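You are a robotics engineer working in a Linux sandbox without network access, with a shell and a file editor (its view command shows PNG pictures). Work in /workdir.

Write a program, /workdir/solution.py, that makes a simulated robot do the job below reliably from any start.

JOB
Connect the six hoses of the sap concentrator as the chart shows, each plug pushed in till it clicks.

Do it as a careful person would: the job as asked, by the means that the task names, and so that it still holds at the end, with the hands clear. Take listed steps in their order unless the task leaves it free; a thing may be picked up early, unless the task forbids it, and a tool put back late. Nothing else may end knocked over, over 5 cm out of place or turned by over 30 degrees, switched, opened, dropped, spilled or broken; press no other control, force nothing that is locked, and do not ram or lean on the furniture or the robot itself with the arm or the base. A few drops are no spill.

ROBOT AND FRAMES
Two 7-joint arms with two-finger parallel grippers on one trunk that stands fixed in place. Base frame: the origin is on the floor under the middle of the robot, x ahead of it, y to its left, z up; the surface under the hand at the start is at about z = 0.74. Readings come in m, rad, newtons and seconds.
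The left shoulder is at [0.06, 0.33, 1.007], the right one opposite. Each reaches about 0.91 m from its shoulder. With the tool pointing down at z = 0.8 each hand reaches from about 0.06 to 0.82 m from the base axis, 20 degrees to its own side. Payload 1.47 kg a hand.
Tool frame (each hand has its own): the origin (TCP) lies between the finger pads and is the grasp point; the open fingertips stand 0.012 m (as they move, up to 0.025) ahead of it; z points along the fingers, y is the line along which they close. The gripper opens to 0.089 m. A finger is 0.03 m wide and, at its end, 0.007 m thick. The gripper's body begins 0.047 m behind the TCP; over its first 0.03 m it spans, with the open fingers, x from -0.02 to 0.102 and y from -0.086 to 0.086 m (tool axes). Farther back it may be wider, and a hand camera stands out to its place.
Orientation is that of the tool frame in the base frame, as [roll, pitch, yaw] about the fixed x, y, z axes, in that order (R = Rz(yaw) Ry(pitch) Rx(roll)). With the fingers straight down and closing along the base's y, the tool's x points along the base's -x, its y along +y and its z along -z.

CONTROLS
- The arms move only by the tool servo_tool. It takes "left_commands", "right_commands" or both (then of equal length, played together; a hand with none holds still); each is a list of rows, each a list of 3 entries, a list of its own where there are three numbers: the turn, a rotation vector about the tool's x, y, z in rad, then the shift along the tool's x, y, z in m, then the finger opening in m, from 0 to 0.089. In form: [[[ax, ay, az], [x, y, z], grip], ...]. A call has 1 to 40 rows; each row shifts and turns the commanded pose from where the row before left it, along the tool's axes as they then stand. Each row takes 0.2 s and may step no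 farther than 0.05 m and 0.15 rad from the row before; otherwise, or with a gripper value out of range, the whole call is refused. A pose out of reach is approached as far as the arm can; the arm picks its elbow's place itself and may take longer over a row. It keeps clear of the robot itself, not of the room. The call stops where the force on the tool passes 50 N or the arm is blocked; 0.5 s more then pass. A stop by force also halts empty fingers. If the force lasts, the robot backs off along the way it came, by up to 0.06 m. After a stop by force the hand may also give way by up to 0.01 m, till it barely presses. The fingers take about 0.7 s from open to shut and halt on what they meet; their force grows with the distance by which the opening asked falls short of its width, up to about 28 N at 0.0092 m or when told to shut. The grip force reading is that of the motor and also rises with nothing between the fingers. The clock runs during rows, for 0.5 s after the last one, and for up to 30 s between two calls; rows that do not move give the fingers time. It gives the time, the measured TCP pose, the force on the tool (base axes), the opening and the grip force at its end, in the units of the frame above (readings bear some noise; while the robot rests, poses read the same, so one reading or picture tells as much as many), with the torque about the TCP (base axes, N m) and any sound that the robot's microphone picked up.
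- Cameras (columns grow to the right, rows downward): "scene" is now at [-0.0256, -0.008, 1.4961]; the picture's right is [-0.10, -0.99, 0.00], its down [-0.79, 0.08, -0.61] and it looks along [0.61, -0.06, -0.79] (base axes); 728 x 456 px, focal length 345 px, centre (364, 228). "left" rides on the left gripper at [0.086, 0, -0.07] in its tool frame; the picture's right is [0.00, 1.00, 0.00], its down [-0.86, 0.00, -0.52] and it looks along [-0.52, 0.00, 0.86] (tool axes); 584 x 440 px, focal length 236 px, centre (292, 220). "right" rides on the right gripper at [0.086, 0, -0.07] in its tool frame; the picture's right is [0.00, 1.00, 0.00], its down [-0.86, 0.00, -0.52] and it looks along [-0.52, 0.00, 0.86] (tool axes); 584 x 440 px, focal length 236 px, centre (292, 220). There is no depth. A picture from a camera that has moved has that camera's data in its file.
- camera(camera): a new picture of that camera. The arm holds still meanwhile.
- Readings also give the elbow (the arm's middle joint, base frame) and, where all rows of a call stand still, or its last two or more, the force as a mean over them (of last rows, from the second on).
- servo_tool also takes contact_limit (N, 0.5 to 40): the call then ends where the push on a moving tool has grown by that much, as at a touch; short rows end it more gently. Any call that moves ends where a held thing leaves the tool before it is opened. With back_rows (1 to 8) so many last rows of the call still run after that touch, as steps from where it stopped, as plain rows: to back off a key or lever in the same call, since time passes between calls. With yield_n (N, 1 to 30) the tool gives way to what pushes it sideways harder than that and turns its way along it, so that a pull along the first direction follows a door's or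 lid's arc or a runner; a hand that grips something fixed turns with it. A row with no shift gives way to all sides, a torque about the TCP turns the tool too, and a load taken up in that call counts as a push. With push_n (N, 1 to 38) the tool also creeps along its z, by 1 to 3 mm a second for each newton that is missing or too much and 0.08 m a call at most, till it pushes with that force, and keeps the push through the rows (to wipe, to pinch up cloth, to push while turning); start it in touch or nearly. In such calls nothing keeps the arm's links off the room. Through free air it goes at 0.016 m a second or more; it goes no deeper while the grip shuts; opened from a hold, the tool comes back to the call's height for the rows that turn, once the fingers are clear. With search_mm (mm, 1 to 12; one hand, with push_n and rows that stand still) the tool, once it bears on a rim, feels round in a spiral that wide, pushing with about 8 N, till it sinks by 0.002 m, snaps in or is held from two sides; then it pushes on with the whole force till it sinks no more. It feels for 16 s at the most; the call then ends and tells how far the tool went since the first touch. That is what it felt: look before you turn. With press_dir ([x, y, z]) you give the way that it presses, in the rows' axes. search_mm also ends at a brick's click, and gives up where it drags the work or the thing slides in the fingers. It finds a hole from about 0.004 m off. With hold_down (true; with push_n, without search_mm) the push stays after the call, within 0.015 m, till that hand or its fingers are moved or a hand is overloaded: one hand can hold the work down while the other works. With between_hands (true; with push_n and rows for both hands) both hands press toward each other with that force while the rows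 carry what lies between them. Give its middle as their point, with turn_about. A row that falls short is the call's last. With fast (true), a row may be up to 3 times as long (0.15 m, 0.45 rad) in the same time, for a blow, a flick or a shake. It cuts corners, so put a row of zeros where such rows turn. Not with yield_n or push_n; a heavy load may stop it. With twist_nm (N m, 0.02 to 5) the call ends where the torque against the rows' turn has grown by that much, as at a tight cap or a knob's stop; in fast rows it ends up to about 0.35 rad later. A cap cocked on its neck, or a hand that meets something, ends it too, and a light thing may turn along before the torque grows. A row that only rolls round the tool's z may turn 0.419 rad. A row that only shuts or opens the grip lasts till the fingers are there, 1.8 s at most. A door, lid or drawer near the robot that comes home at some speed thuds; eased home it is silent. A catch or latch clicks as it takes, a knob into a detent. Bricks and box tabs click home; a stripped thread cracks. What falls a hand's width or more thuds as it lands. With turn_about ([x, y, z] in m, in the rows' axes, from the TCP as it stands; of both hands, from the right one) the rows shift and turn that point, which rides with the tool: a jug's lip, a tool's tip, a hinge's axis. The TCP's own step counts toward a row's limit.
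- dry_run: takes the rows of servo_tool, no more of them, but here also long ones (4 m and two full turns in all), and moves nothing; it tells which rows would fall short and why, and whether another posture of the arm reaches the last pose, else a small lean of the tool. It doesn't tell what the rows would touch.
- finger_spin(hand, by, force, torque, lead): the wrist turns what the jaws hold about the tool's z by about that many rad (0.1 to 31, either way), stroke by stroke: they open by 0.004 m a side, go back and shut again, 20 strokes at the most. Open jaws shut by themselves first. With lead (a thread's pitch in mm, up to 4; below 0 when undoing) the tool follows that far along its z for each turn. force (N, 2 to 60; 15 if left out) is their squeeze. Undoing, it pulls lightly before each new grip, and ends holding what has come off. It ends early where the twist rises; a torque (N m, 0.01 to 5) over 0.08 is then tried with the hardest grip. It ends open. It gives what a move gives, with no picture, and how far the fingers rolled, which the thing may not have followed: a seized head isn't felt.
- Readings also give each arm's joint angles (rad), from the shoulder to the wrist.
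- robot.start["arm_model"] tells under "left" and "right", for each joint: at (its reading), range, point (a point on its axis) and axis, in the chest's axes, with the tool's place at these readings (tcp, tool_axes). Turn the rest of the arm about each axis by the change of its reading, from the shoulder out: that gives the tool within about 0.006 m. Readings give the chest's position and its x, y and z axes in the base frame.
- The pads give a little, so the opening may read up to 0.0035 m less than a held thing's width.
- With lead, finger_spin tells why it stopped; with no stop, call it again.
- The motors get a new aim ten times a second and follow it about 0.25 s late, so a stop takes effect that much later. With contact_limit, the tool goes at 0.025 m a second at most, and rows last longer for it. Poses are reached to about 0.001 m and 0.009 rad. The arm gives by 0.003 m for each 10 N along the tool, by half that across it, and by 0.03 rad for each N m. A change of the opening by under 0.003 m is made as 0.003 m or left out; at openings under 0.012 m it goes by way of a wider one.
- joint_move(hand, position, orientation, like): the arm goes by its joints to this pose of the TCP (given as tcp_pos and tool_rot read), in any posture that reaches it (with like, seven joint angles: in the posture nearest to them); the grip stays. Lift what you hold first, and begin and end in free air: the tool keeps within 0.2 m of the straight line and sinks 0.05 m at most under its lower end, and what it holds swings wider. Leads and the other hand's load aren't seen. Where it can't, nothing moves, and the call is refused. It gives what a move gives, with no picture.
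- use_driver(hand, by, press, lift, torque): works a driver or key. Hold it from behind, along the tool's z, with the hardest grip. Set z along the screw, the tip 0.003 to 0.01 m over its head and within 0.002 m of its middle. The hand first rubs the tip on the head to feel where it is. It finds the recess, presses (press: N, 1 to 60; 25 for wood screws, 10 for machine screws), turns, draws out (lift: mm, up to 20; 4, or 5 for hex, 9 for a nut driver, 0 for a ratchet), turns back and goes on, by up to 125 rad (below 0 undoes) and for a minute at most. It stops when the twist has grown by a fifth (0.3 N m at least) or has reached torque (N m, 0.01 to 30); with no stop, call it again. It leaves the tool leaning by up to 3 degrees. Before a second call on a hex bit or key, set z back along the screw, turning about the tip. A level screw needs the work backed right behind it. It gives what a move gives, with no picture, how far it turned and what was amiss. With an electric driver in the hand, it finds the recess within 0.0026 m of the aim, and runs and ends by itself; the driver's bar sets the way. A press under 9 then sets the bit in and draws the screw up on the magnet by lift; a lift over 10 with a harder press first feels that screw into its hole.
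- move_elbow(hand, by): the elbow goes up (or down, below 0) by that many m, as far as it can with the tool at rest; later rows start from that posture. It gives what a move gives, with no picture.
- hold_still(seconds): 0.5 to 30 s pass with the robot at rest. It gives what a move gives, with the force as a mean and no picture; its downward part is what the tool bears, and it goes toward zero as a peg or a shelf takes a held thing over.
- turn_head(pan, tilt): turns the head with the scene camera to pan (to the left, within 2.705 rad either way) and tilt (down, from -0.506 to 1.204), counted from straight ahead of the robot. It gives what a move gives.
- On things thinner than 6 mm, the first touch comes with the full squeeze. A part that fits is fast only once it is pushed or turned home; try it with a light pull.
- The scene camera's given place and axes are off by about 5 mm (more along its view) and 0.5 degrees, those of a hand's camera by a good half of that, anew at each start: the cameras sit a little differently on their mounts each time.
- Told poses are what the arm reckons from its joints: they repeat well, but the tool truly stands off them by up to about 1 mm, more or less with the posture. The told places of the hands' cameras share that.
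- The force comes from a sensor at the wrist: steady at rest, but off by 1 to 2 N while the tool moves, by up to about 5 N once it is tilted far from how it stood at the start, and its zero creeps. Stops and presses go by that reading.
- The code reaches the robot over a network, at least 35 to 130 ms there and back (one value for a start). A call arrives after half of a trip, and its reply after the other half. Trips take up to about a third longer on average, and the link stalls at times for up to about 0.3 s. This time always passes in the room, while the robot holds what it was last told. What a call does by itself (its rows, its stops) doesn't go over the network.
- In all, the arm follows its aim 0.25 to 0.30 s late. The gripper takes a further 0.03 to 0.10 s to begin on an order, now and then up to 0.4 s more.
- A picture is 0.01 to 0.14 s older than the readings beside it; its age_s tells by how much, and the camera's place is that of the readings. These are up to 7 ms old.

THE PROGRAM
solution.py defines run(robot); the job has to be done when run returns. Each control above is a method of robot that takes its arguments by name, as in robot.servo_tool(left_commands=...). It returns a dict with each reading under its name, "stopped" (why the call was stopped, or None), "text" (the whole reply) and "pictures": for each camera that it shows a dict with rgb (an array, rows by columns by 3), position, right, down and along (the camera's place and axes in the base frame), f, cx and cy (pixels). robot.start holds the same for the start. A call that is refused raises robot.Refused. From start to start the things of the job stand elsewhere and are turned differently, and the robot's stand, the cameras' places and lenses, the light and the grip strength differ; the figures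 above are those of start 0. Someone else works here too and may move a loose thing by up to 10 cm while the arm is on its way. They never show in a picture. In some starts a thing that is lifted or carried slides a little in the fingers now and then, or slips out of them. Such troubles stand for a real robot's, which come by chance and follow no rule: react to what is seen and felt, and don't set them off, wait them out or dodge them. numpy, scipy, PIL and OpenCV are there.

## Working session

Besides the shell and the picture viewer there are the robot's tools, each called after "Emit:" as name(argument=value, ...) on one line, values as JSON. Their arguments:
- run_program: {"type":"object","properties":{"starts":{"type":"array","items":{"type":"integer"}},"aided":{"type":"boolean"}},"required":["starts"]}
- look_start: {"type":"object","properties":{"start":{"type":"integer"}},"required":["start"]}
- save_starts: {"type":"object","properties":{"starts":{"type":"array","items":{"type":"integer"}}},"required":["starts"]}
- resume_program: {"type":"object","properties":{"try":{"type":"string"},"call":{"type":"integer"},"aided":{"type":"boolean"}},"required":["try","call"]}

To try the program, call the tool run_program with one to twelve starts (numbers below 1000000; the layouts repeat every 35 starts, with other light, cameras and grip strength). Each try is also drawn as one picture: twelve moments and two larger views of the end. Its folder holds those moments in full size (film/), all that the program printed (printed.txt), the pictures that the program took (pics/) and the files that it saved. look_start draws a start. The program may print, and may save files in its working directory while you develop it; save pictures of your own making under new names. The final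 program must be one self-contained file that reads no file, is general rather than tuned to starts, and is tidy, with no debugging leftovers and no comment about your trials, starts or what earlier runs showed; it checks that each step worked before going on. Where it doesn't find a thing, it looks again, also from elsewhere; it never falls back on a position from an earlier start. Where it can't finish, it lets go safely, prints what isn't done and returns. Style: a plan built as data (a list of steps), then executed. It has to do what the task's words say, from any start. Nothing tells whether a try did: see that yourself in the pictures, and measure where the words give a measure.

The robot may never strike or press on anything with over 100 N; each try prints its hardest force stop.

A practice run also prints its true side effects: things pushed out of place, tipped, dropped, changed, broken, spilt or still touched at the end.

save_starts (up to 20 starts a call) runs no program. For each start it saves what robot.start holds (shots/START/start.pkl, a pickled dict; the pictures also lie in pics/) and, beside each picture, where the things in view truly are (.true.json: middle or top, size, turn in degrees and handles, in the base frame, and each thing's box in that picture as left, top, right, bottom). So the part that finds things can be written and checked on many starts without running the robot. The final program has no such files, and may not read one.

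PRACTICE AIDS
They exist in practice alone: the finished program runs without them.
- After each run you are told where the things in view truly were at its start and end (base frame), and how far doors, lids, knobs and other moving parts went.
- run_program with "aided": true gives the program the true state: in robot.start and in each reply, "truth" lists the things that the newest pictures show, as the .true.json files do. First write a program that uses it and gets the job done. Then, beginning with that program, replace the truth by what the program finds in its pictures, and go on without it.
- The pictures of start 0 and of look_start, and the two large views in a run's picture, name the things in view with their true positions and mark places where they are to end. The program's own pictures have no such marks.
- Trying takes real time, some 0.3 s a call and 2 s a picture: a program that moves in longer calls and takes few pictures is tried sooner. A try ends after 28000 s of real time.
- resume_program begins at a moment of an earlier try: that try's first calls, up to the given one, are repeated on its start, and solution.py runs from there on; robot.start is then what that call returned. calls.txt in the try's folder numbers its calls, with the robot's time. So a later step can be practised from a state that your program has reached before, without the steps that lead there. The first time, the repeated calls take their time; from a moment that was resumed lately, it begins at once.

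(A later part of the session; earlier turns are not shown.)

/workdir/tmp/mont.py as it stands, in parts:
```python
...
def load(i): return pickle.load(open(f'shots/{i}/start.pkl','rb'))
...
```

View /workdir/tmp/m0.png

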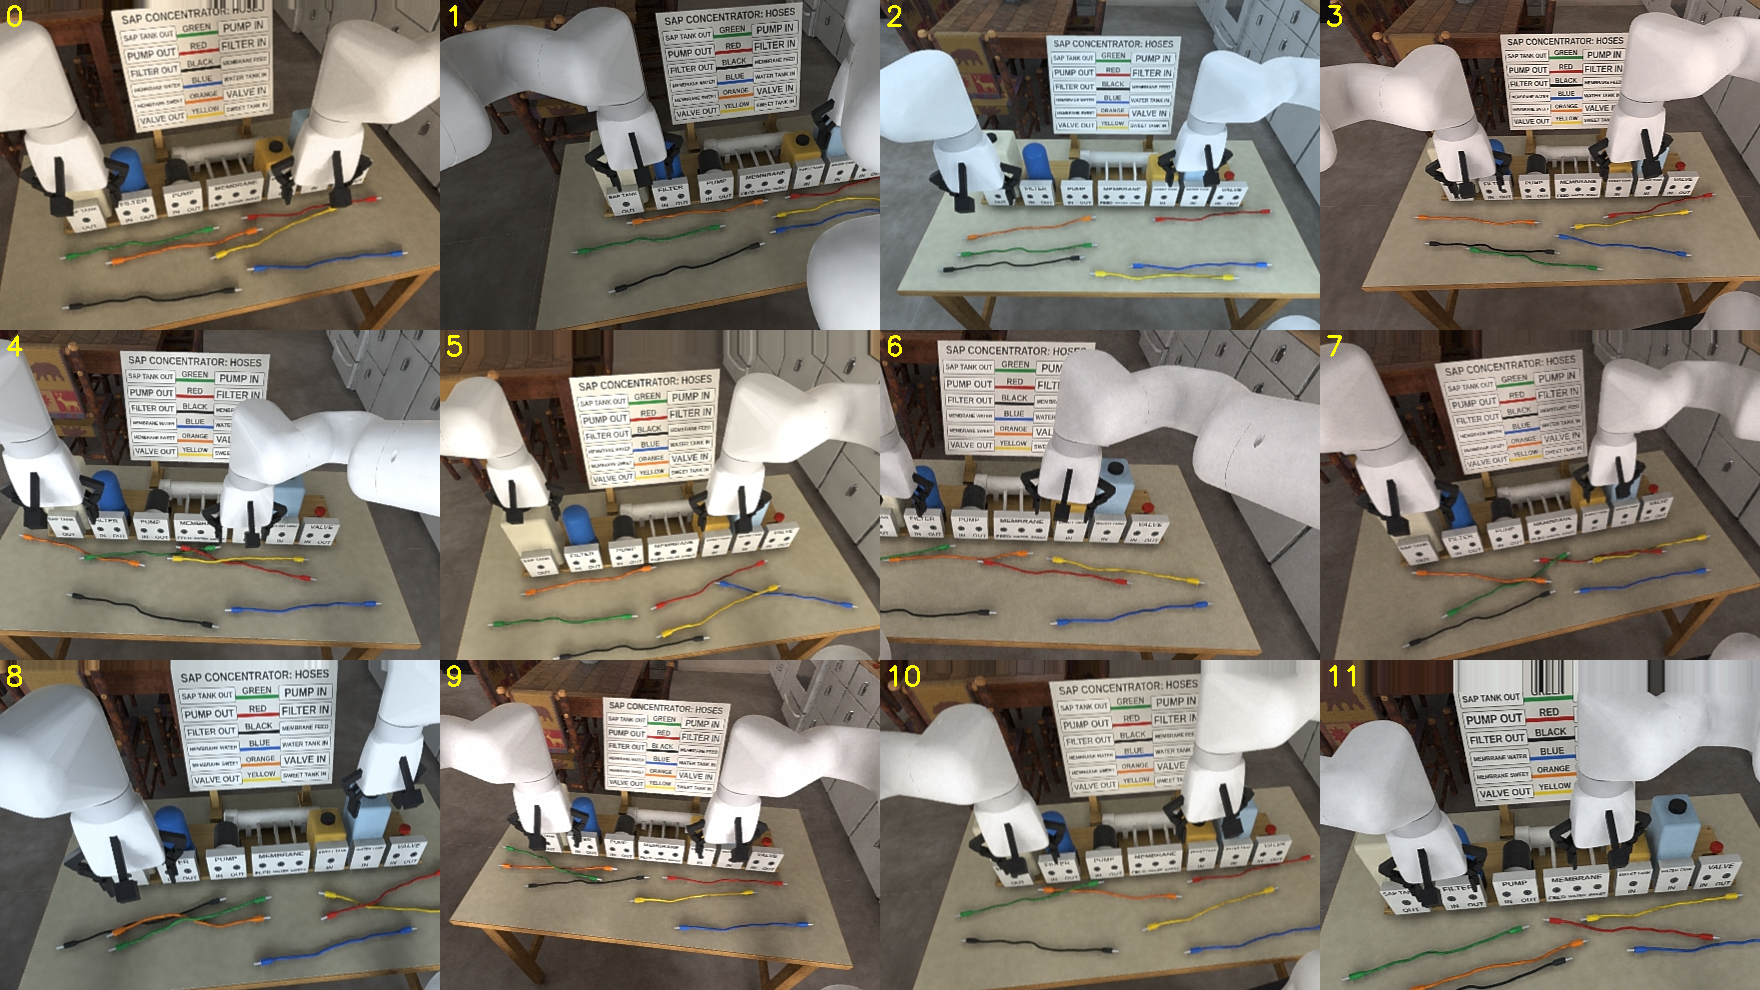

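View /workdir/tmp/m1.png

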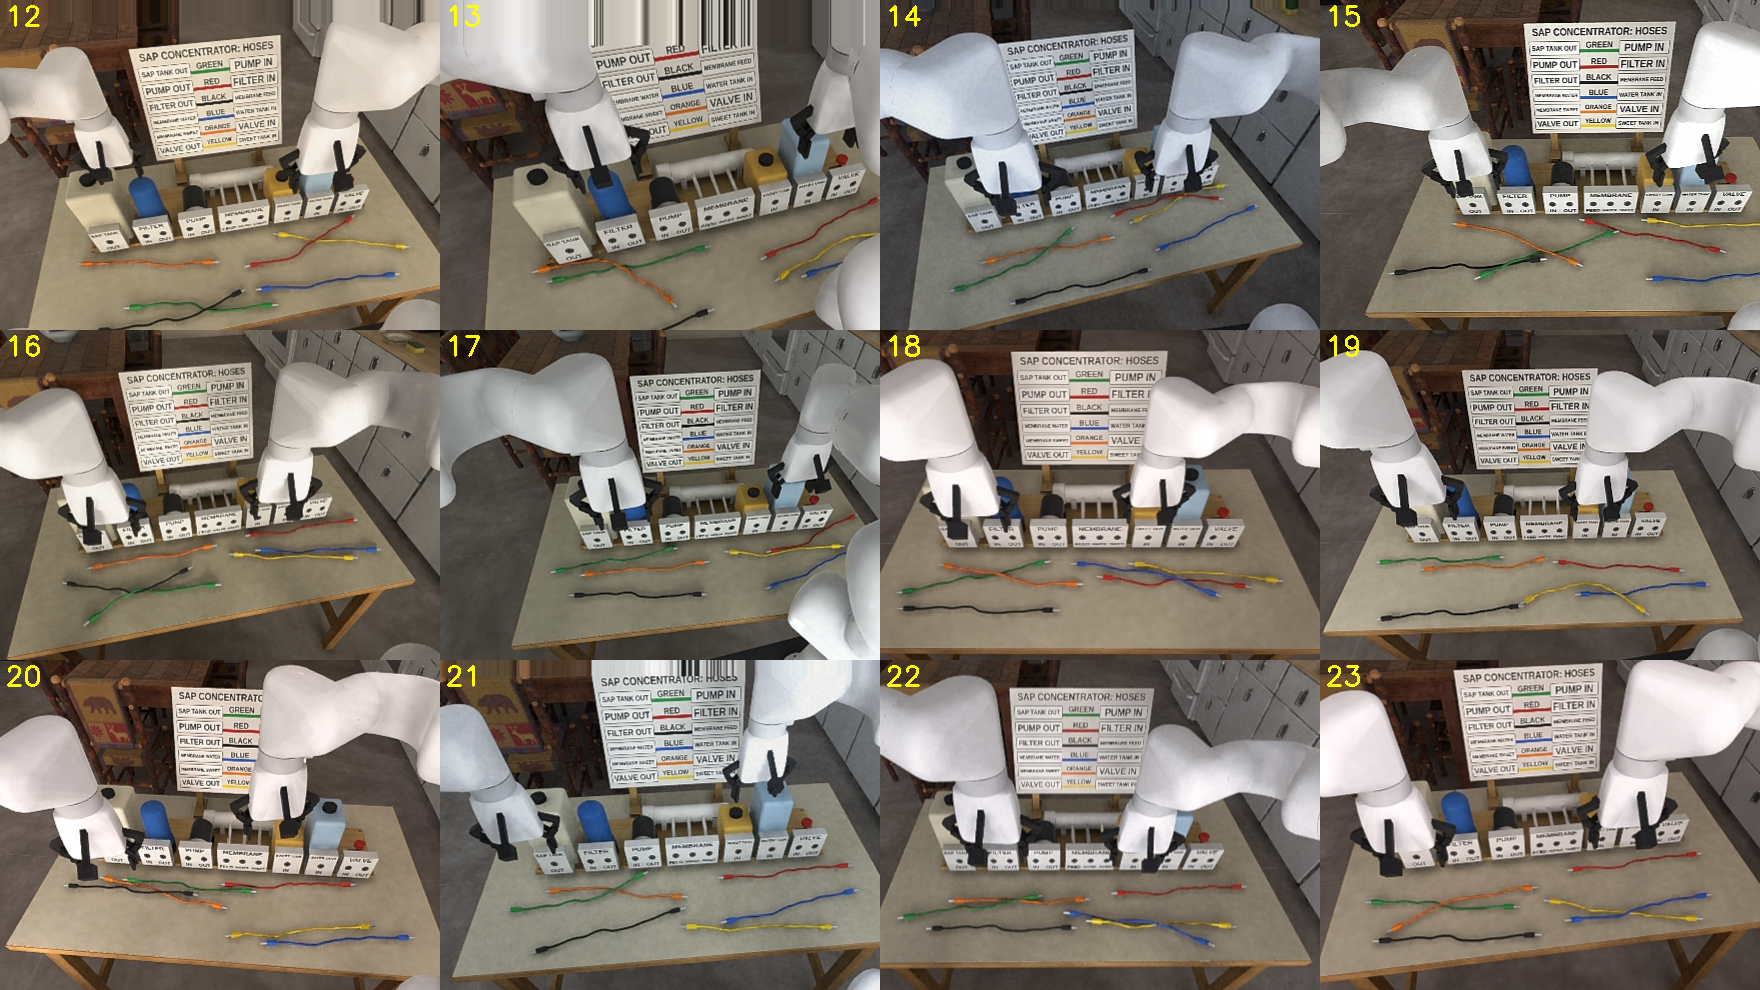

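View /workdir/tmp/m2.png

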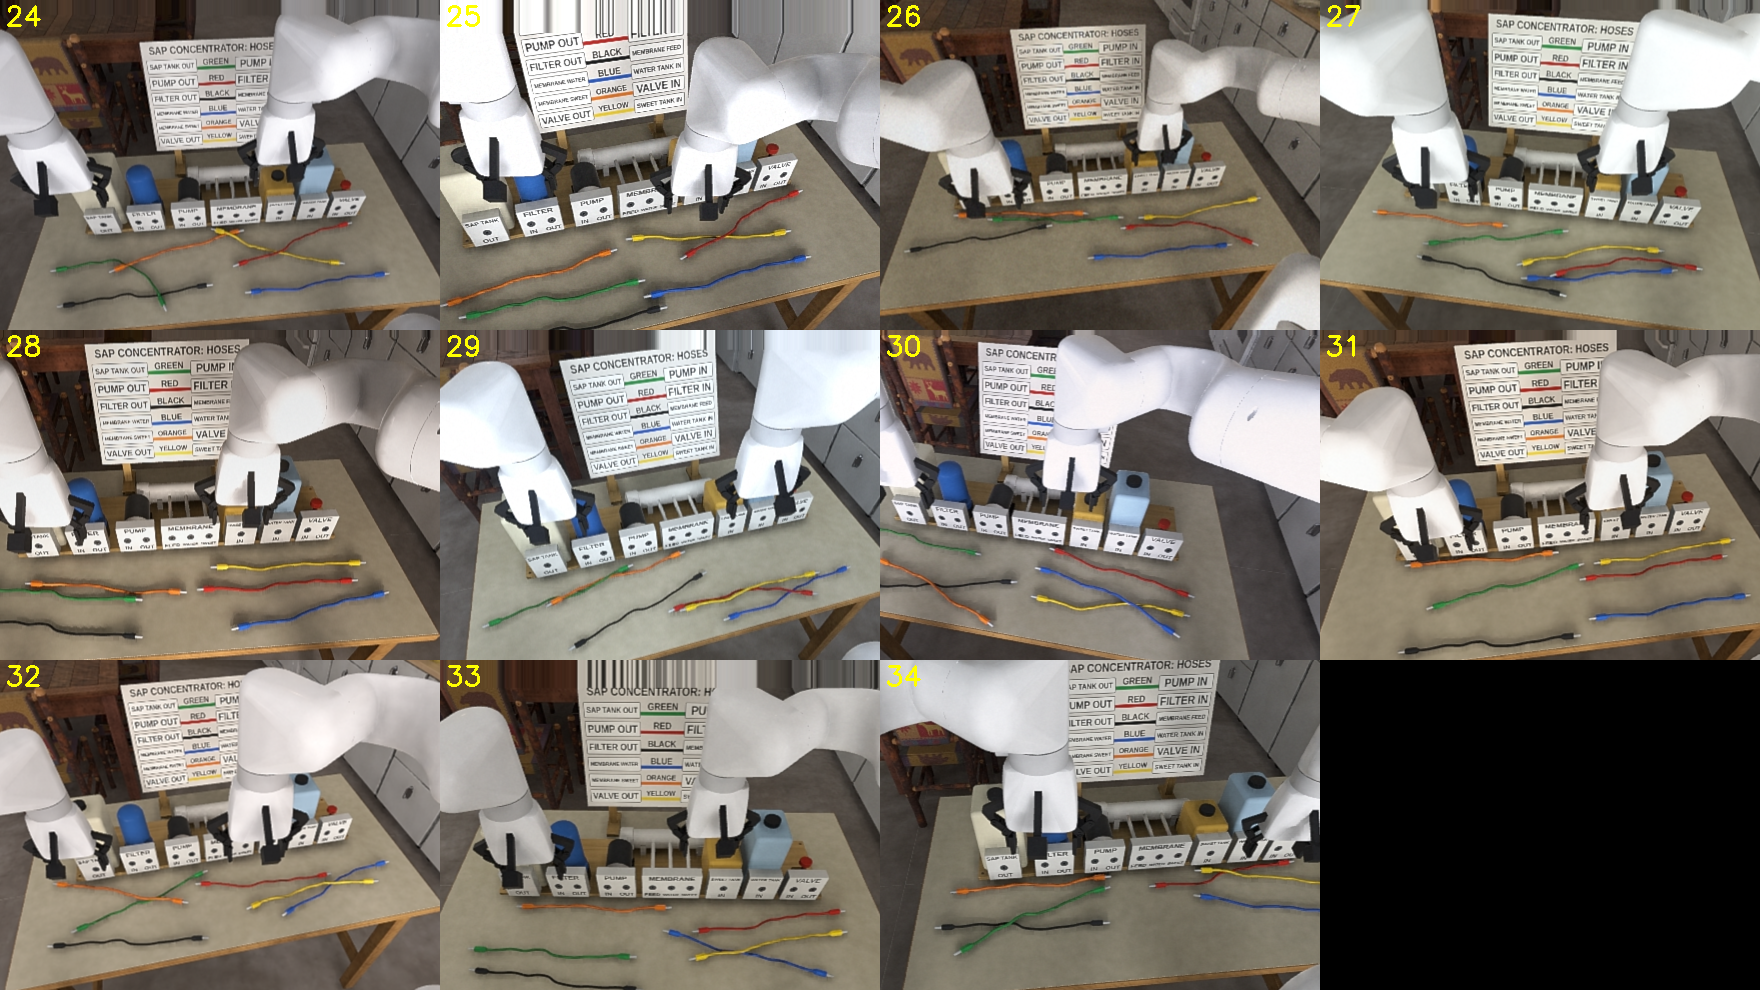

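```bash
cd /workdir && cat > tmp/tr.py <<'E'
import json, pickle, numpy as np, collections
names=collections.Counter()
for i in range(35):
    T={}
    for c in ['scene','left','right']:
        for t in json.load(open(f'shots/{i}/pics/000_{c}.true.json'))['things']:
            T[(t['name'],tuple(t.get('centre',t.get('top',[]))))]=t
    for k in T: names[k[0]]+=1
    s=pickle.load(open(f'shots/{i}/start.pkl','rb'))
    P=np.array([k[1] for k in T if 'plug' in k[0]])
    print(i,len(P),'x %.2f %.2f y %.2f %.2f z %.3f %.3f'%(P[:,0].min(),P[:,0].max(),P[:,1].min(),P[:,1].max(),P[:,2].min(),P[:,2].max()),s['chest position'],s['chest axes'][0],s['head pan, tilt'],[round(s['pictures'][c]['f']) for c in ['scene','left','right']],np.round(s['pictures']['scene']['position'],2), s['left_tcp_pos'], s['right_tcp_pos'])
print(names)
E
python3 tmp/tr.py; python3 -c "
import pickle
for i in range(35):
    s=pickle.load(open(f'shots/{i}/start.pkl','rb'))
    print(i,s['left_joint angles'],s['right_joint angles'],s['left_tool_rot'],s['right_tool_rot'])
"
```

```text
0 10 x 0.37 0.63 y -0.52 0.34 z 0.747 0.747 [-0.0, -0.0001, 1.007] [1.0, 0.0004, 0.0] [-0.105, 0.915] [345, 236, 236] [-0.03 -0.01  1.5 ] [0.4231, 0.1872, 1.0394] [0.4077, -0.2186, 1.0308]
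1 10 x 0.40 0.62 y -0.82 0.18 z 0.747 0.747 [-0.0002, -0.0001, 1.0071] [1.0, 0.0, 0.0] [-0.34, 0.897] [328, 236, 236] [-0.03 -0.03  1.5 ] [0.4624, -0.0256, 1.0489] [0.4041, -0.4249, 1.086]
2 10 x 0.35 0.59 y -0.63 0.39 z 0.747 0.747 [-0.0001, -0.0, 1.0072] [1.0, -0.0004, 0.0] [-0.124, 0.895] [294, 236, 236] [-0.02 -0.01  1.5 ] [0.424, 0.186, 1.0429] [0.474, -0.2765, 1.0022]
3 10 x 0.34 0.66 y -0.66 0.34 z 0.747 0.747 [0.0, 0.0001, 1.007] [1.0, 0.0002, 0.0] [-0.209, 0.89] [283, 236, 236] [-0.03 -0.02  1.5 ] [0.4553, 0.0848, 1.0377] [0.3978, -0.2368, 1.0747]
4 10 x 0.35 0.70 y -0.48 0.52 z 0.747 0.747 [-0.0001, -0.0001, 1.007] [1.0, 0.0, 0.0] [-0.068, 0.913] [325, 236, 236] [-0.03 -0.01  1.5 ] [0.4339, 0.2324, 1.0722] [0.4498, -0.1086, 0.984]
5 10 x 0.24 0.51 y -0.62 0.41 z 0.747 0.747 [-0.0, 0.0, 1.007] [1.0, -0.0001, 0.0] [-0.086, 1.0] [285, 236, 236] [-0.03 -0.01  1.49] [0.5038, 0.234, 1.0012] [0.4161, -0.2022, 1.027]
6 10 x 0.27 0.56 y -0.38 0.65 z 0.747 0.747 [0.0001, -0.0001, 1.0069] [1.0, 0.0, 0.0] [0.239, 0.915] [336, 236, 236] [-0.03  0.02  1.5 ] [0.412, 0.3396, 1.0206] [0.4625, 0.0128, 1.0324]
7 10 x 0.34 0.56 y -0.53 0.32 z 0.747 0.748 [-0.0, -0.0, 1.0069] [1.0, 0.0004, 0.0] [-0.19, 0.958] [297, 236, 236] [-0.03 -0.01  1.49] [0.4275, 0.1771, 1.069] [0.5293, -0.227, 0.9898]
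8 10 x 0.32 0.54 y -0.67 0.35 z 0.747 0.748 [0.0002, 0.0002, 1.007] [1.0, 0.0003, 0.0] [-0.291, 0.925] [349, 236, 236] [-0.03 -0.02  1.5 ] [0.3819, 0.0882, 1.0652] [0.4572, -0.3711, 1.0544]
9 10 x 0.38 0.73 y -0.50 0.48 z 0.747 0.747 [-0.0001, -0.0002, 1.0071] [1.0, -0.0002, 0.0] [-0.042, 0.897] [279, 236, 236] [-0.02 -0.    1.5 ] [0.4572, 0.1871, 1.0452] [0.421, -0.1926, 1.0365]
10 10 x 0.26 0.60 y -0.68 0.36 z 0.747 0.747 [-0.0002, -0.0002, 1.007] [1.0, -0.0001, 0.0] [-0.293, 0.948] [322, 236, 236] [-0.03 -0.02  1.49] [0.4521, 0.1007, 1.0236] [0.3932, -0.2451, 1.0655]
11 10 x 0.31 0.50 y -0.62 0.39 z 0.747 0.747 [0.0, 0.0, 1.007] [1.0, 0.0005, 0.0] [-0.227, 0.962] [372, 236, 236] [-0.03 -0.02  1.49] [0.4477, 0.1166, 0.9817] [0.4345, -0.1611, 1.0101]
12 10 x 0.27 0.51 y -0.51 0.37 z 0.747 0.747 [-0.0001, 0.0, 1.0072] [1.0, -0.0001, 0.0] [-0.202, 0.99] [292, 236, 236] [-0.03 -0.01  1.49] [0.5945, 0.1927, 0.9813] [0.3909, -0.2477, 1.0604]
13 10 x 0.29 0.56 y -0.73 0.30 z 0.747 0.747 [-0.0001, -0.0001, 1.0069] [1.0, -0.0003, 0.0] [-0.339, 1.021] [345, 236, 236] [-0.04 -0.02  1.49] [0.4622, 0.0248, 1.0652] [0.4198, -0.3827, 1.0609]
14 10 x 0.30 0.61 y -0.60 0.37 z 0.747 0.747 [-0.0, -0.0002, 1.0072] [1.0, 0.0003, 0.0] [-0.122, 0.956] [281, 236, 236] [-0.03 -0.01  1.49] [0.3759, 0.1091, 1.0725] [0.4108, -0.2139, 1.0476]
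15 10 x 0.24 0.64 y -0.67 0.36 z 0.747 0.747 [0.0, 0.0001, 1.0069] [1.0, 0.0, 0.0] [-0.248, 0.909] [319, 236, 236] [-0.03 -0.02  1.5 ] [0.5182, 0.0881, 0.9981] [0.4104, -0.3414, 1.0277]
16 10 x 0.36 0.65 y -0.58 0.41 z 0.747 0.747 [0.0001, 0.0001, 1.0071] [1.0, -0.0004, 0.0] [-0.115, 0.918] [282, 236, 236] [-0.03 -0.01  1.5 ] [0.4243, 0.1852, 1.0311] [0.4267, -0.1777, 1.0511]
17 10 x 0.33 0.55 y -0.78 0.30 z 0.747 0.747 [-0.0001, 0.0002, 1.007] [1.0, -0.0003, 0.0] [-0.239, 0.923] [272, 236, 236] [-0.03 -0.02  1.5 ] [0.3904, 0.029, 1.0863] [0.4599, -0.4068, 1.0186]
18 10 x 0.40 0.56 y -0.45 0.47 z 0.747 0.747 [-0.0002, 0.0, 1.0069] [1.0, 0.0002, 0.0] [-0.052, 0.904] [324, 236, 236] [-0.02 -0.    1.5 ] [0.4268, 0.179, 1.0415] [0.492, -0.1697, 0.9809]
19 10 x 0.34 0.58 y -0.54 0.46 z 0.747 0.747 [0.0002, 0.0001, 1.0069] [1.0, 0.0, 0.0] [-0.159, 0.93] [278, 236, 236] [-0.03 -0.01  1.49] [0.4275, 0.1775, 1.0766] [0.4265, -0.1809, 1.033]
20 10 x 0.30 0.64 y -0.53 0.41 z 0.747 0.747 [-0.0, 0.0, 1.0071] [1.0, 0.0004, 0.0] [-0.15, 0.904] [306, 236, 236] [-0.03 -0.01  1.5 ] [0.4246, 0.1841, 1.0309] [0.4361, -0.1547, 1.0717]
21 10 x 0.41 0.63 y -0.62 0.37 z 0.747 0.747 [0.0, 0.0, 1.0071] [1.0, -0.0001, 0.0] [-0.215, 0.951] [323, 236, 236] [-0.03 -0.02  1.49] [0.5376, 0.2244, 0.9942] [0.5937, -0.3037, 1.0146]
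22 10 x 0.37 0.58 y -0.52 0.47 z 0.747 0.747 [0.0, 0.0, 1.0069] [1.0, 0.0, 0.0] [0.066, 0.916] [305, 236, 236] [-0.03  0.    1.5 ] [0.3639, 0.1441, 1.0787] [0.4418, -0.1394, 0.9957]
23 10 x 0.42 0.65 y -0.55 0.39 z 0.747 0.747 [0.0, -0.0, 1.0069] [1.0, 0.0, 0.0] [-0.112, 0.876] [337, 236, 236] [-0.02 -0.01  1.5 ] [0.4261, 0.1804, 1.0443] [0.4193, -0.1962, 1.0697]
24 10 x 0.31 0.53 y -0.50 0.43 z 0.747 0.748 [0.0001, 0.0, 1.0068] [1.0, 0.0003, 0.0] [-0.131, 0.962] [297, 236, 236] [-0.03 -0.01  1.49] [0.3989, 0.2344, 1.0735] [0.4305, -0.1693, 1.0703]
25 10 x 0.26 0.70 y -0.45 0.41 z 0.747 0.747 [0.0001, 0.0, 1.0069] [1.0, 0.0, 0.0] [-0.01, 0.962] [369, 236, 236] [-0.03 -0.    1.49] [0.4256, 0.183, 1.0506] [0.4468, -0.1182, 0.9799]
26 10 x 0.45 0.65 y -0.51 0.47 z 0.747 0.747 [0.0, 0.0001, 1.007] [1.0, 0.0003, 0.0] [-0.112, 0.852] [312, 236, 236] [-0.02 -0.01  1.5 ] [0.4338, 0.1611, 1.0246] [0.5876, -0.2136, 0.9815]
27 10 x 0.33 0.62 y -0.49 0.41 z 0.747 0.747 [0.0, -0.0, 1.0071] [1.0, 0.0003, 0.0] [-0.028, 0.935] [315, 236, 236] [-0.03 -0.    1.49] [0.374, 0.1168, 1.0821] [0.4147, -0.2069, 1.0557]
28 10 x 0.35 0.52 y -0.49 0.52 z 0.747 0.747 [0.0001, -0.0001, 1.007] [1.0, -0.0003, 0.0] [0.003, 0.909] [354, 236, 236] [-0.02  0.    1.5 ] [0.3961, 0.2402, 1.0465] [0.4536, -0.094, 1.0406]
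29 10 x 0.33 0.57 y -0.57 0.41 z 0.747 0.747 [0.0001, 0.0002, 1.007] [1.0, 0.0004, 0.0] [-0.183, 0.963] [318, 236, 236] [-0.03 -0.01  1.49] [0.4389, 0.1469, 1.0403] [0.3982, -0.2352, 1.0694]
30 10 x 0.31 0.58 y -0.33 0.65 z 0.747 0.747 [0.0001, -0.0001, 1.0069] [1.0, -0.0004, 0.0] [0.138, 0.937] [312, 236, 236] [-0.03  0.01  1.49] [0.3838, 0.3222, 1.0835] [0.4625, 0.0158, 1.0456]
31 10 x 0.33 0.63 y -0.54 0.29 z 0.747 0.747 [-0.0, 0.0, 1.0071] [1.0, -0.0005, 0.0] [-0.199, 0.922] [344, 236, 236] [-0.03 -0.02  1.5 ] [0.442, 0.1369, 1.0022] [0.4253, -0.1824, 1.0279]
32 10 x 0.40 0.63 y -0.58 0.42 z 0.747 0.747 [0.0, -0.0001, 1.0069] [1.0, 0.0004, 0.0] [-0.124, 0.906] [318, 236, 236] [-0.03 -0.01  1.5 ] [0.4709, 0.2519, 0.9884] [0.3765, -0.1077, 1.0831]
33 10 x 0.29 0.55 y -0.54 0.40 z 0.747 0.747 [0.0, -0.0002, 1.007] [1.0, -0.0003, 0.0] [-0.059, 0.965] [341, 236, 236] [-0.03 -0.    1.49] [0.4228, 0.1876, 1.0138] [0.4656, -0.1509, 1.0165]
34 10 x 0.39 0.67 y -0.72 0.30 z 0.747 0.747 [-0.0001, 0.0001, 1.0069] [1.0, -0.0004, 0.0] [0.023, 0.885] [365, 236, 236] [-0.02  0.    1.5 ] [0.3893, 0.0395, 1.0864] [0.4879, -0.4024, 0.9795]
Counter({'green hose plug': 70, 'red hose plug': 70, 'black hose plug': 70, 'blue hose plug': 70, 'orange hose plug': 70, 'green hose': 35, 'red hose': 35, 'black hose': 35, 'blue hose': 35, 'orange hose': 35, 'yellow hose': 35})
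0 [1.264, -0.429, -0.738, 2.129, -0.291, 1.347, -2.503] [1.131, -0.515, -0.663, 2.227, -0.318, 1.344, -2.539] [3.141, 0.0, 3.142] [-3.142, 0.002, -3.138]
1 [0.51, 0.206, 0.244, 1.557, -0.051, 1.384, -2.382] [-1.246, -0.593, 0.707, 2.082, 0.374, 1.538, 2.498] [3.141, 0.0, 3.141] [-3.141, 0.0, 3.141]
2 [1.265, -0.428, -0.737, 2.119, -0.29, 1.356, -2.503] [1.56, -0.658, -1.15, 2.108, -0.606, 1.379, -2.505] [3.141, 0.002, 3.141] [-3.14, 0.0, 3.14]
3 [0.552, -0.047, 0.005, 1.892, 0.0, 1.299, -2.585] [1.121, -0.574, -0.63, 2.138, -0.326, 1.491, -2.543] [3.142, 0.0, 3.141] [-3.141, 0.0, -3.141]
4 [1.251, -0.482, -0.78, 2.042, -0.335, 1.463, -2.571] [0.461, -0.08, 0.054, 2.082, 0.005, 1.14, -2.628] [3.14, -0.002, -3.14] [-3.141, 0.0, 3.141]
5 [0.496, -0.075, -0.274, 2.023, -0.023, 1.19, -2.911] [1.143, -0.449, -0.665, 2.201, -0.281, 1.312, -2.543] [-3.141, 0.0, -3.141] [3.141, 0.0, 3.141]
6 [-0.693, -0.515, 0.545, 2.293, 0.265, 1.307, 2.861] [0.538, 0.175, 0.187, 1.644, -0.033, 1.326, -2.414] [3.14, 0.0, 3.138] [3.141, 0.0, -3.142]
7 [1.278, -0.389, -0.726, 2.025, -0.258, 1.419, -2.512] [1.983, -0.654, -1.452, 1.908, -0.663, 1.375, -2.429] [3.142, 0.0, -3.14] [3.142, 0.0, 3.142]
8 [0.801, -0.262, -0.136, 2.03, -0.035, 1.372, -2.464] [1.37, -0.792, -1.031, 2.023, -0.658, 1.593, -2.653] [-3.141, 0.0, 3.142] [-3.14, 0.001, -3.141]
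9 [1.318, -0.312, -0.846, 2.018, -0.239, 1.34, -2.59] [1.145, -0.412, -0.654, 2.154, -0.253, 1.328, -2.546] [-3.141, 0.002, 3.14] [3.14, 0.0, 3.142]
10 [0.524, -0.082, 0.005, 1.969, 0.002, 1.253, -2.615] [1.112, -0.607, -0.634, 2.18, -0.349, 1.48, -2.539] [-3.14, 0.0, 3.14] [-3.14, 0.0, 3.14]
11 [0.595, -0.099, -0.089, 2.108, -0.01, 1.131, -2.63] [1.161, -0.288, -0.661, 2.147, -0.188, 1.229, -2.559] [3.142, 0.002, -3.141] [-3.14, 0.0, -3.14]
12 [-0.161, 0.297, 0.478, 1.66, -0.143, 1.22, -2.793] [1.107, -0.623, -0.637, 2.203, -0.356, 1.471, -2.538] [3.141, 0.0, 3.141] [-3.141, 0.0, 3.141]
13 [0.436, 0.091, 0.225, 1.655, -0.021, 1.4, -2.478] [-1.049, -0.548, 0.693, 2.143, 0.342, 1.445, 2.665] [-3.141, 0.0, 3.14] [3.142, 0.0, -3.141]
14 [0.88, -0.326, -0.225, 2.059, -0.073, 1.4, -2.463] [1.545, -0.716, -0.892, 2.143, -0.539, 1.508, -2.311] [3.141, 0.0, -3.14] [-3.142, 0.0, -3.141]
15 [0.211, 0.148, 0.295, 1.778, -0.045, 1.222, -2.621] [1.223, -0.85, -0.89, 2.243, -0.623, 1.527, -2.573] [-3.141, 0.0, 3.141] [3.14, 0.002, 3.142]
16 [1.267, -0.421, -0.747, 2.147, -0.291, 1.323, -2.505] [1.15, -0.358, -0.639, 2.08, -0.216, 1.358, -2.553] [3.14, 0.0, 3.14] [-3.14, 0.002, 3.142]
17 [0.749, -0.108, -0.01, 1.819, -0.002, 1.431, -2.402] [-1.077, -0.347, 0.777, 2.135, 0.253, 1.269, 2.733] [3.142, 0.002, -3.141] [3.141, 0.0, -3.142]
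18 [1.272, -0.398, -0.742, 2.105, -0.271, 1.346, -2.506] [1.906, -0.363, -1.405, 2.028, -0.387, 1.204, -2.487] [-3.14, 0.0, -3.139] [-3.138, 0.0, -3.138]
19 [1.279, -0.391, -0.723, 2.004, -0.257, 1.442, -2.513] [1.15, -0.367, -0.654, 2.135, -0.227, 1.309, -2.552] [-3.142, 0.0, 3.14] [3.142, 0.0, 3.14]
20 [1.269, -0.415, -0.747, 2.145, -0.29, 1.321, -2.503] [1.14, -0.274, -0.609, 1.969, -0.157, 1.4, -2.567] [3.14, 0.002, -3.142] [3.14, 0.0, -3.14]
21 [0.119, 0.047, 0.101, 1.908, -0.005, 1.185, -2.92] [2.103, -0.848, -1.513, 1.606, -0.845, 1.588, -2.543] [3.141, 0.002, 3.142] [3.14, 0.0, 3.14]
22 [0.777, -0.421, -0.18, 2.122, -0.073, 1.435, -2.52] [1.136, -0.201, -0.625, 2.131, -0.127, 1.176, -2.571] [-3.142, 0.0, -3.141] [3.142, 0.002, 3.14]
23 [1.272, -0.405, -0.738, 2.101, -0.276, 1.354, -2.506] [1.607, -0.653, -0.911, 2.046, -0.501, 1.538, -2.314] [3.141, 0.0, 3.141] [3.141, 0.002, -3.141]
24 [1.213, -0.604, -0.686, 2.133, -0.37, 1.504, -2.496] [1.145, -0.325, -0.621, 2.005, -0.19, 1.405, -2.562] [3.141, 0.0, -3.142] [-3.141, 0.0, -3.14]
25 [1.689, -0.656, -0.981, 2.065, -0.534, 1.494, -2.274] [0.572, -0.101, -0.07, 2.115, -0.007, 1.129, -2.634] [3.141, 0.0, 3.141] [-3.141, -0.002, 3.141]
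26 [0.88, -0.251, -0.408, 2.115, -0.105, 1.26, -2.627] [-0.787, 0.527, 1.253, 1.689, -0.518, 1.311, -2.576] [-3.142, 0.0, -3.141] [-3.141, -0.002, -3.14]
27 [0.892, -0.346, -0.241, 2.047, -0.082, 1.433, -2.466] [1.571, -0.689, -0.902, 2.105, -0.525, 1.518, -2.309] [3.141, 0.0, -3.14] [-3.14, 0.0, 3.138]
28 [0.799, -0.499, -0.428, 2.236, -0.204, 1.372, -2.683] [0.463, -0.07, 0.075, 1.908, 0.005, 1.302, -2.606] [3.142, 0.0, 3.14] [3.14, 0.0, 3.14]
29 [0.846, -0.211, -0.358, 2.039, -0.077, 1.302, -2.625] [1.121, -0.574, -0.634, 2.152, -0.328, 1.475, -2.543] [3.141, 0.0, -3.14] [3.141, 0.0, -3.14]
30 [1.129, -0.794, -0.71, 2.157, -0.487, 1.637, -2.588] [0.567, 0.18, 0.161, 1.597, -0.03, 1.367, -2.41] [3.14, -0.002, 3.14] [-3.142, 0.0, 3.14]
31 [0.813, -0.169, -0.325, 2.112, -0.058, 1.19, -2.627] [1.152, -0.372, -0.658, 2.152, -0.236, 1.297, -2.546] [3.141, 0.0, 3.14] [-3.138, 0.0, 3.14]
32 [1.616, -0.644, -1.175, 2.138, -0.606, 1.335, -2.452] [0.935, -0.325, -0.269, 2.023, -0.086, 1.431, -2.449] [-3.142, 0.0, -3.141] [3.142, 0.0, 3.142]
33 [1.269, -0.428, -0.764, 2.197, -0.305, 1.278, -2.499] [1.787, -0.384, -1.199, 2.007, -0.37, 1.3, -2.423] [3.142, 0.0, 3.14] [3.141, -0.002, 3.141]
34 [0.627, -0.133, 0.089, 1.843, 0.01, 1.431, -2.428] [-1.241, -0.243, 1.0, 2.136, 0.222, 1.147, 2.794] [3.14, 0.0, -3.141] [3.141, 0.0, 3.139]
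```

```bash
cd /workdir && python3 -c "
import cv2, numpy as np
a=cv2.imread('shots/0/pics/000_left.png')[200:400,150:450]
b=cv2.imread('shots/0/pics/000_right.png')[200:400,150:570]
a=cv2.resize(a,None,fx=3,fy=3,interpolation=cv2.INTER_CUBIC)
b=cv2.resize(b,None,fx=3,fy=3,interpolation=cv2.INTER_CUBIC)
o=np.zeros((1200,1260,3),np.uint8); o[:600,:900]=a; o[600:]=b
cv2.imwrite('tmp/z0.png',o)
"
```

```text
(no output)
```

View /workdir/tmp/z0.png

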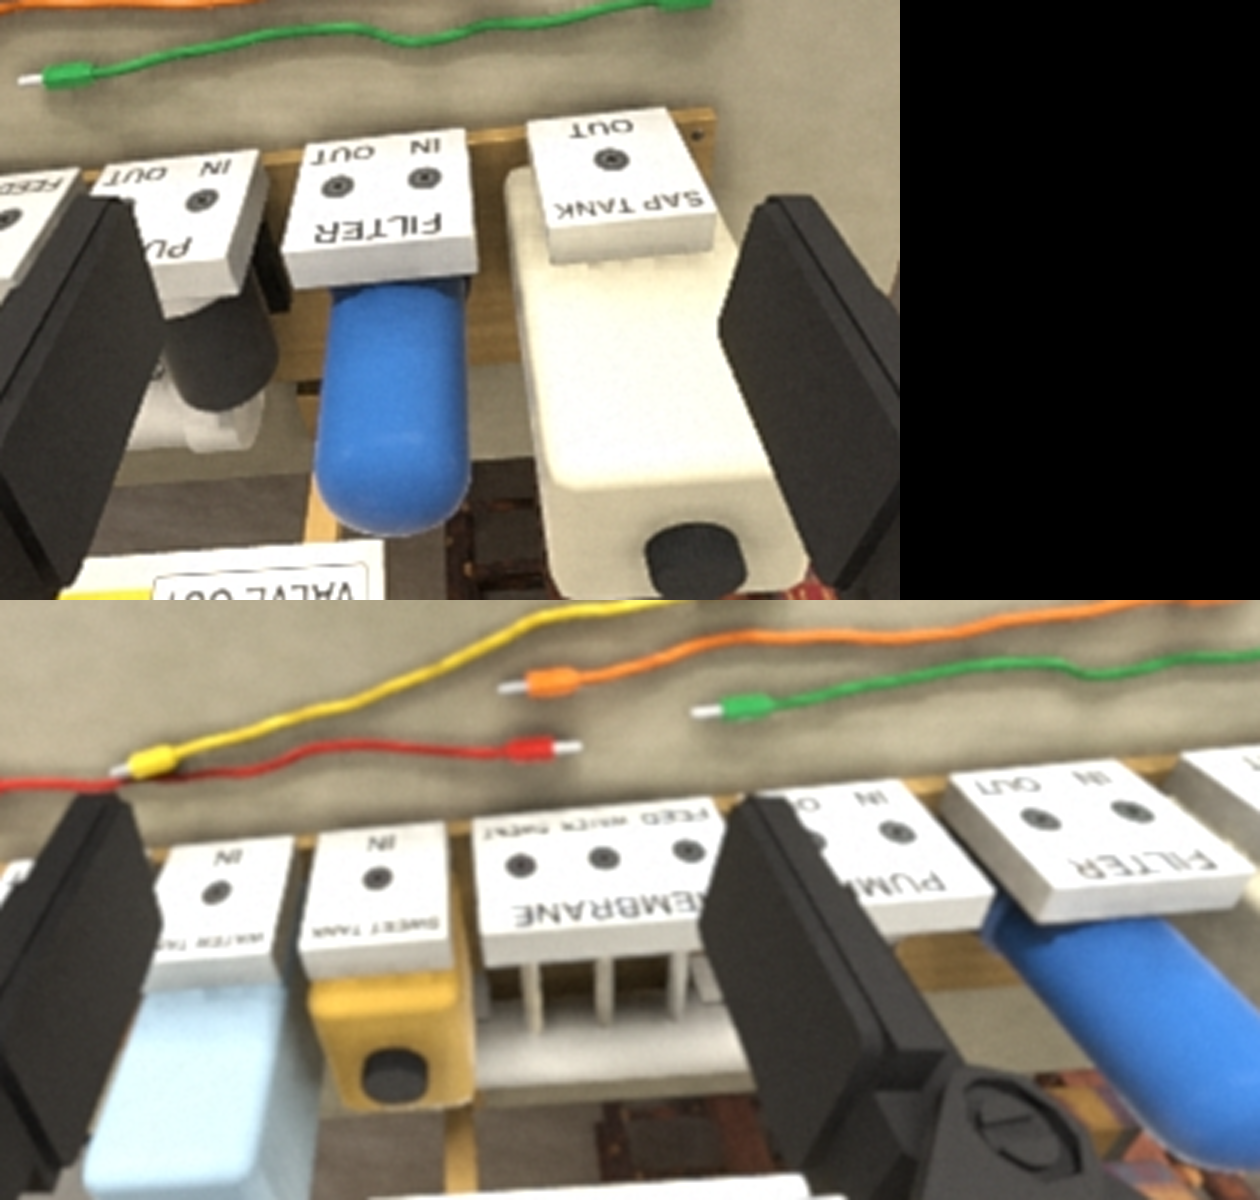

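Emit:
look_start(start=12)

```text
t: 0.0
left_tcp_pos: [0.5945, 0.1927, 0.9813]
left_tool_rot: [3.141, 0.0, 3.141]
left_contact_force: [0.0, 0.0, 0.0]
left_ft_torque: [0.0, 0.0, 0.0]
left_grip_width: 0.0888
left_grasp_force: 0.0
left_joint angles: [-0.161, 0.297, 0.478, 1.66, -0.143, 1.22, -2.793]
left_elbow: [0.192, 0.3272, 1.274]
right_tcp_pos: [0.3909, -0.2477, 1.0604]
right_tool_rot: [-3.141, 0.0, 3.141]
right_contact_force: [0.0, 0.0, 0.0]
right_ft_torque: [0.0, 0.0, 0.0]
right_grip_width: 0.0888
right_grasp_force: 0.1
right_joint angles: [1.107, -0.623, -0.637, 2.203, -0.356, 1.471, -2.538]
right_elbow: [0.027, -0.4659, 1.2699]
chest position: [-0.0001, 0.0, 1.0072]
chest axes: [[1.0, -0.0001, 0.0], [0.0001, 1.0, 0.0], [0.0, 0.0, 1.0]]
head pan, tilt: [-0.202, 0.99]
pictures: runs/003_start12/pics/000_scene.png, runs/003_start12/pics/000_right.png, runs/003_start12/pics/000_left.png
```

```bash
mkdir -p /workdir/dev && cd /workdir && cat > dev/base.py <<'E'
import time, pickle
import numpy as np, cv2
from scipy.spatial.transform import Rotation as Rot

def rot_of(rpy): return Rot.from_euler('xyz', rpy).as_matrix()
def rpy_of(R): return [float(v) for v in Rot.from_matrix(R).as_euler('xyz')]
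def down(heading, tilt=0.0):
    """Tool pointing down, its -x along heading; tilt leans the fingers toward heading."""
    return Rot.from_euler('z', heading).as_matrix() @ Rot.from_euler('y', -tilt).as_matrix() @ np.diag([-1., 1., -1.])

class Bot:
    def __init__(s, robot):
        s.r = robot; s.last = robot.start; s.grip = {h: robot.start[h+'_grip_width'] for h in ('left','right')}
        s.shots=[]
    def pose(s, h): return np.array(s.last[h+'_tcp_pos']), rot_of(s.last[h+'_tool_rot'])
    def call(s, name, **kw):
        t=time.time()
        r = getattr(s.r, name)(**kw)
        if 'left_tcp_pos' in r: s.last = r
        print('   ', name, 'wall %.2f'%(time.time()-t), 't', r.get('t'), 'stopped', r.get('stopped'), 'pics', list(r.get('pictures',{})))
        return r
    def rows(s, p0, R0, p1, R1, g, step=0.04, turn=0.13):
        w = Rot.from_matrix(R0.T@R1).as_rotvec()
        n = max(1, int(np.ceil(max(np.linalg.norm(p1-p0)/step, np.linalg.norm(w)/turn))))
        out=[]; R=R0
        for i in range(n):
            out.append([list(map(float,w/n)), list(map(float,R.T@(p1-p0)/n)), float(min(g,0.089))])
            R = R@Rot.from_rotvec(w/n).as_matrix()
        return out
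    def move(s, h, p=None, R=None, g=None, step=0.04, turn=0.13, **kw):
        p0,R0 = s.pose(h)
        if g is not None: s.grip[h]=g
        rows = s.rows(p0,R0,p0 if p is None else np.array(p,float),R0 if R is None else R,s.grip[h],step,turn)
        while rows:
            r = s.call('servo_tool', **{h+'_commands':rows[:40]}, **kw); rows=rows[40:]
            if r['stopped']: break
        print('      at', r[h+'_tcp_pos'], r[h+'_tool_rot'], 'q', r[h+'_joint angles'], 'F', r[h+'_contact_force'], 'w', r[h+'_grip_width'], r[h+'_grasp_force'])
        return r
    def snap(s, c):
        r = s.call('camera', camera=c)
        return r['pictures'][c]
E
cat > dev/e1.py <<'E'
def run(robot):
    b=Bot(robot)
    r=b.move('left',[0.42,0.25,0.95],down(0))
    print(r['text']); print(r.keys())
    r=b.call('camera',camera='left'); print(r['text']); print(r.keys())
    for p in ([0.54,0.20,0.86],[0.56,0.10,0.84],[0.52,0.10,0.88],[0.57,0.0,0.84]):
        b.move('left',p,down(0)); b.snap('left')
    b.move('left',[0.4,0.2,1.0],down(0))
    b.move('left',[0.3,0.55,1.0],down(0))
    for p in ([0.58,-0.12,0.86],[0.55,-0.2,0.9],[0.60,-0.28,0.85],[0.62,-0.42,0.85]):
        b.move('right',p,down(0)); b.snap('right')
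    b.move('right',[0.3,-0.6,1.0],down(0))
    b.snap('scene')
    r=b.call('dry_run',right_commands=[[[0,0,1.5],[0,0,0],0.05],[[0,0,-3],[0,0,0],0.05]]); print(r)
    r=b.call('turn_head',pan=0.0,tilt=1.0); print(r['text'])
E
cat dev/base.py dev/e1.py > solution.py
```

```text
(no output)
```

Emit:
run_program(starts=[0])

```text
start 0: the program ran to its end; ended at 26 s after 24 calls; force stops 0; side effects: none; picture: runs/004_start0/film.png
truly, at the start (base frame, m): green hose middle [0.541, 0.151, 0.744]; green hose plug middle [0.514, 0.338, 0.747], turned 10.0 degrees; green hose plug middle [0.569, -0.035, 0.747], turned 9.0 degrees; red hose middle [0.617, -0.334, 0.744]; red hose plug middle [0.6, -0.147, 0.747], turned 7.0 degrees; red hose plug middle [0.634, -0.522, 0.747], turned 7.0 degrees; black hose middle [0.372, 0.117, 0.744]; black hose plug middle [0.369, 0.305, 0.747], turned 2.0 degrees; black hose plug middle [0.375, -0.072, 0.747], turned 2.0 degrees; blue hose middle [0.434, -0.328, 0.744]; blue hose plug middle [0.43, -0.14, 0.747], turned 3.0 degrees; blue hose plug middle [0.439, -0.517, 0.747], turned 3.0 degrees; orange hose middle [0.519, 0.032, 0.744]; orange hose plug middle [0.487, 0.218, 0.747], turned 12.0 degrees; orange hose plug middle [0.551, -0.154, 0.747], turned 12.0 degrees; yellow hose middle [0.546, -0.224, 0.744]
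truly, at the end (base frame, m): green hose middle [0.541, 0.151, 0.744]; green hose plug middle [0.514, 0.338, 0.747], turned 10.0 degrees; green hose plug middle [0.569, -0.035, 0.747], turned 9.0 degrees; red hose middle [0.617, -0.334, 0.744]; red hose plug middle [0.6, -0.147, 0.747], turned 7.0 degrees; red hose plug middle [0.634, -0.522, 0.747], turned 7.0 degrees; black hose middle [0.372, 0.117, 0.744]; black hose plug middle [0.369, 0.305, 0.747], turned 2.0 degrees; black hose plug middle [0.375, -0.072, 0.747], turned 2.0 degrees; blue hose middle [0.434, -0.328, 0.744]; blue hose plug middle [0.43, -0.14, 0.747], turned 3.0 degrees; blue hose plug middle [0.439, -0.517, 0.747], turned 3.0 degrees; orange hose middle [0.519, 0.032, 0.744]; orange hose plug middle [0.487, 0.218, 0.747], turned 12.0 degrees; orange hose plug middle [0.551, -0.154, 0.747], turned 12.0 degrees; yellow hose middle [0.546, -0.224, 0.744]
0.0] w 0.0888 0.0
    servo_tool wall 1.35 t 15.6 stopped None pics []
      at [0.5793, -0.1197, 0.8596] [-3.14, -0.002, -3.138] q [1.033, 0.541, -0.759, 1.796, 0.438, 0.983, -3.049] F [0.2, 0.1, -0.1] w 0.0888 0.0
    camera wall 0.41 t None stopped None pics ['right']
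    servo_tool wall 0.74 t 16.9 stopped None pics []
      at [0.5499, -0.2007, 0.8993] [3.14, 0.0, 3.138] q [1.007, 0.271, -0.803, 2.0, 0.237, 0.963, -3.053] F [0.1, 0.1, -0.4] w 0.0888 0.1
    camera wall 0.50 t None stopped None pics ['right']
    servo_tool wall 0.89 t 18.4 stopped None pics []
      at [0.5996, -0.2798, 0.851] [3.141, -0.002, 3.138] q [0.126, 0.372, -0.035, 1.904, 0.017, 0.867, -3.056] F [0.2, -0.2, 0.0] w 0.0888 0.0
    camera wall 0.42 t None stopped None pics ['right']
    servo_tool wall 1.37 t 20.7 stopped None pics []
      at [0.6212, -0.4184, 0.8501] [3.141, 0.0, -3.142] q [-0.682, 0.534, 0.614, 1.773, -0.37, 0.951, -3.056] F [0.2, 0.0, 0.0] w 0.0888 0.0
    camera wall 1.50 t None stopped None pics ['right']
    servo_tool wall 2.02 t 24.2 stopped None pics []
      at [0.2999, -0.6026, 0.9994] [3.141, 0.002, -3.142] q [-2.295, 1.353, 2.175, 2.215, -1.011, 1.888, -3.061] F [0.3, 0.0, 0.1] w 0.0888 0.0
    camera wall 0.60 t None stopped None pics ['scene']
    dry_run wall 0.35 t None stopped None pics []
{'stopped': None, 'text': "right hand would fall short: row 2 (row 2: the arm would meet the robot's body; short by 0.0 m and 1.169 rad; another posture of the arm reaches the last pose)", 'right hand would fall short': "row 2 (row 2: the arm would meet the robot's body; short by 0.0 m and 1.169 rad; another posture of the arm reaches the last pose)", 'pictures': {}}
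    turn_head wall 0.64 t 25.6 stopped None pics []
t: 25.6
left_tcp_pos: [0.3002, 0.5496, 0.9999]
left_tool_rot: [-3.141, 0.0, 3.14]
left_contact_force: [-0.1, 0.2, -0.2]
left_ft_torque: [-0.03, -0.01, 0.0]
left_grip_width: 0.0888
left_grasp_force: 0.1
left_joint angles: [0.785, -1.281, -0.915, 2.332, -0.894, 1.799, -2.99]
left_elbow: [-0.1031, 0.551, 1.1219]
right_tcp_pos: [0.2999, -0.6026, 0.9993]
right_tool_rot: [3.141, 0.002, -3.142]
right_contact_force: [0.2, 0.0, 0.2]
right_ft_torque: [0.0, 0.03, 0.0]
right_grip_width: 0.0888
right_grasp_force: 0.1
right_joint angles: [-2.295, 1.353, 2.175, 2.215, -1.011, 1.888, -3.061]
right_elbow: [-0.0929, -0.568, 1.0991]
chest position: [-0.0, -0.0001, 1.007]
chest axes: [[1.0, 0.0, 0.0], [0.0, 1.0, 0.0], [0.0, 0.0, 1.0]]
head pan, tilt: [0.0, 1.002]
```

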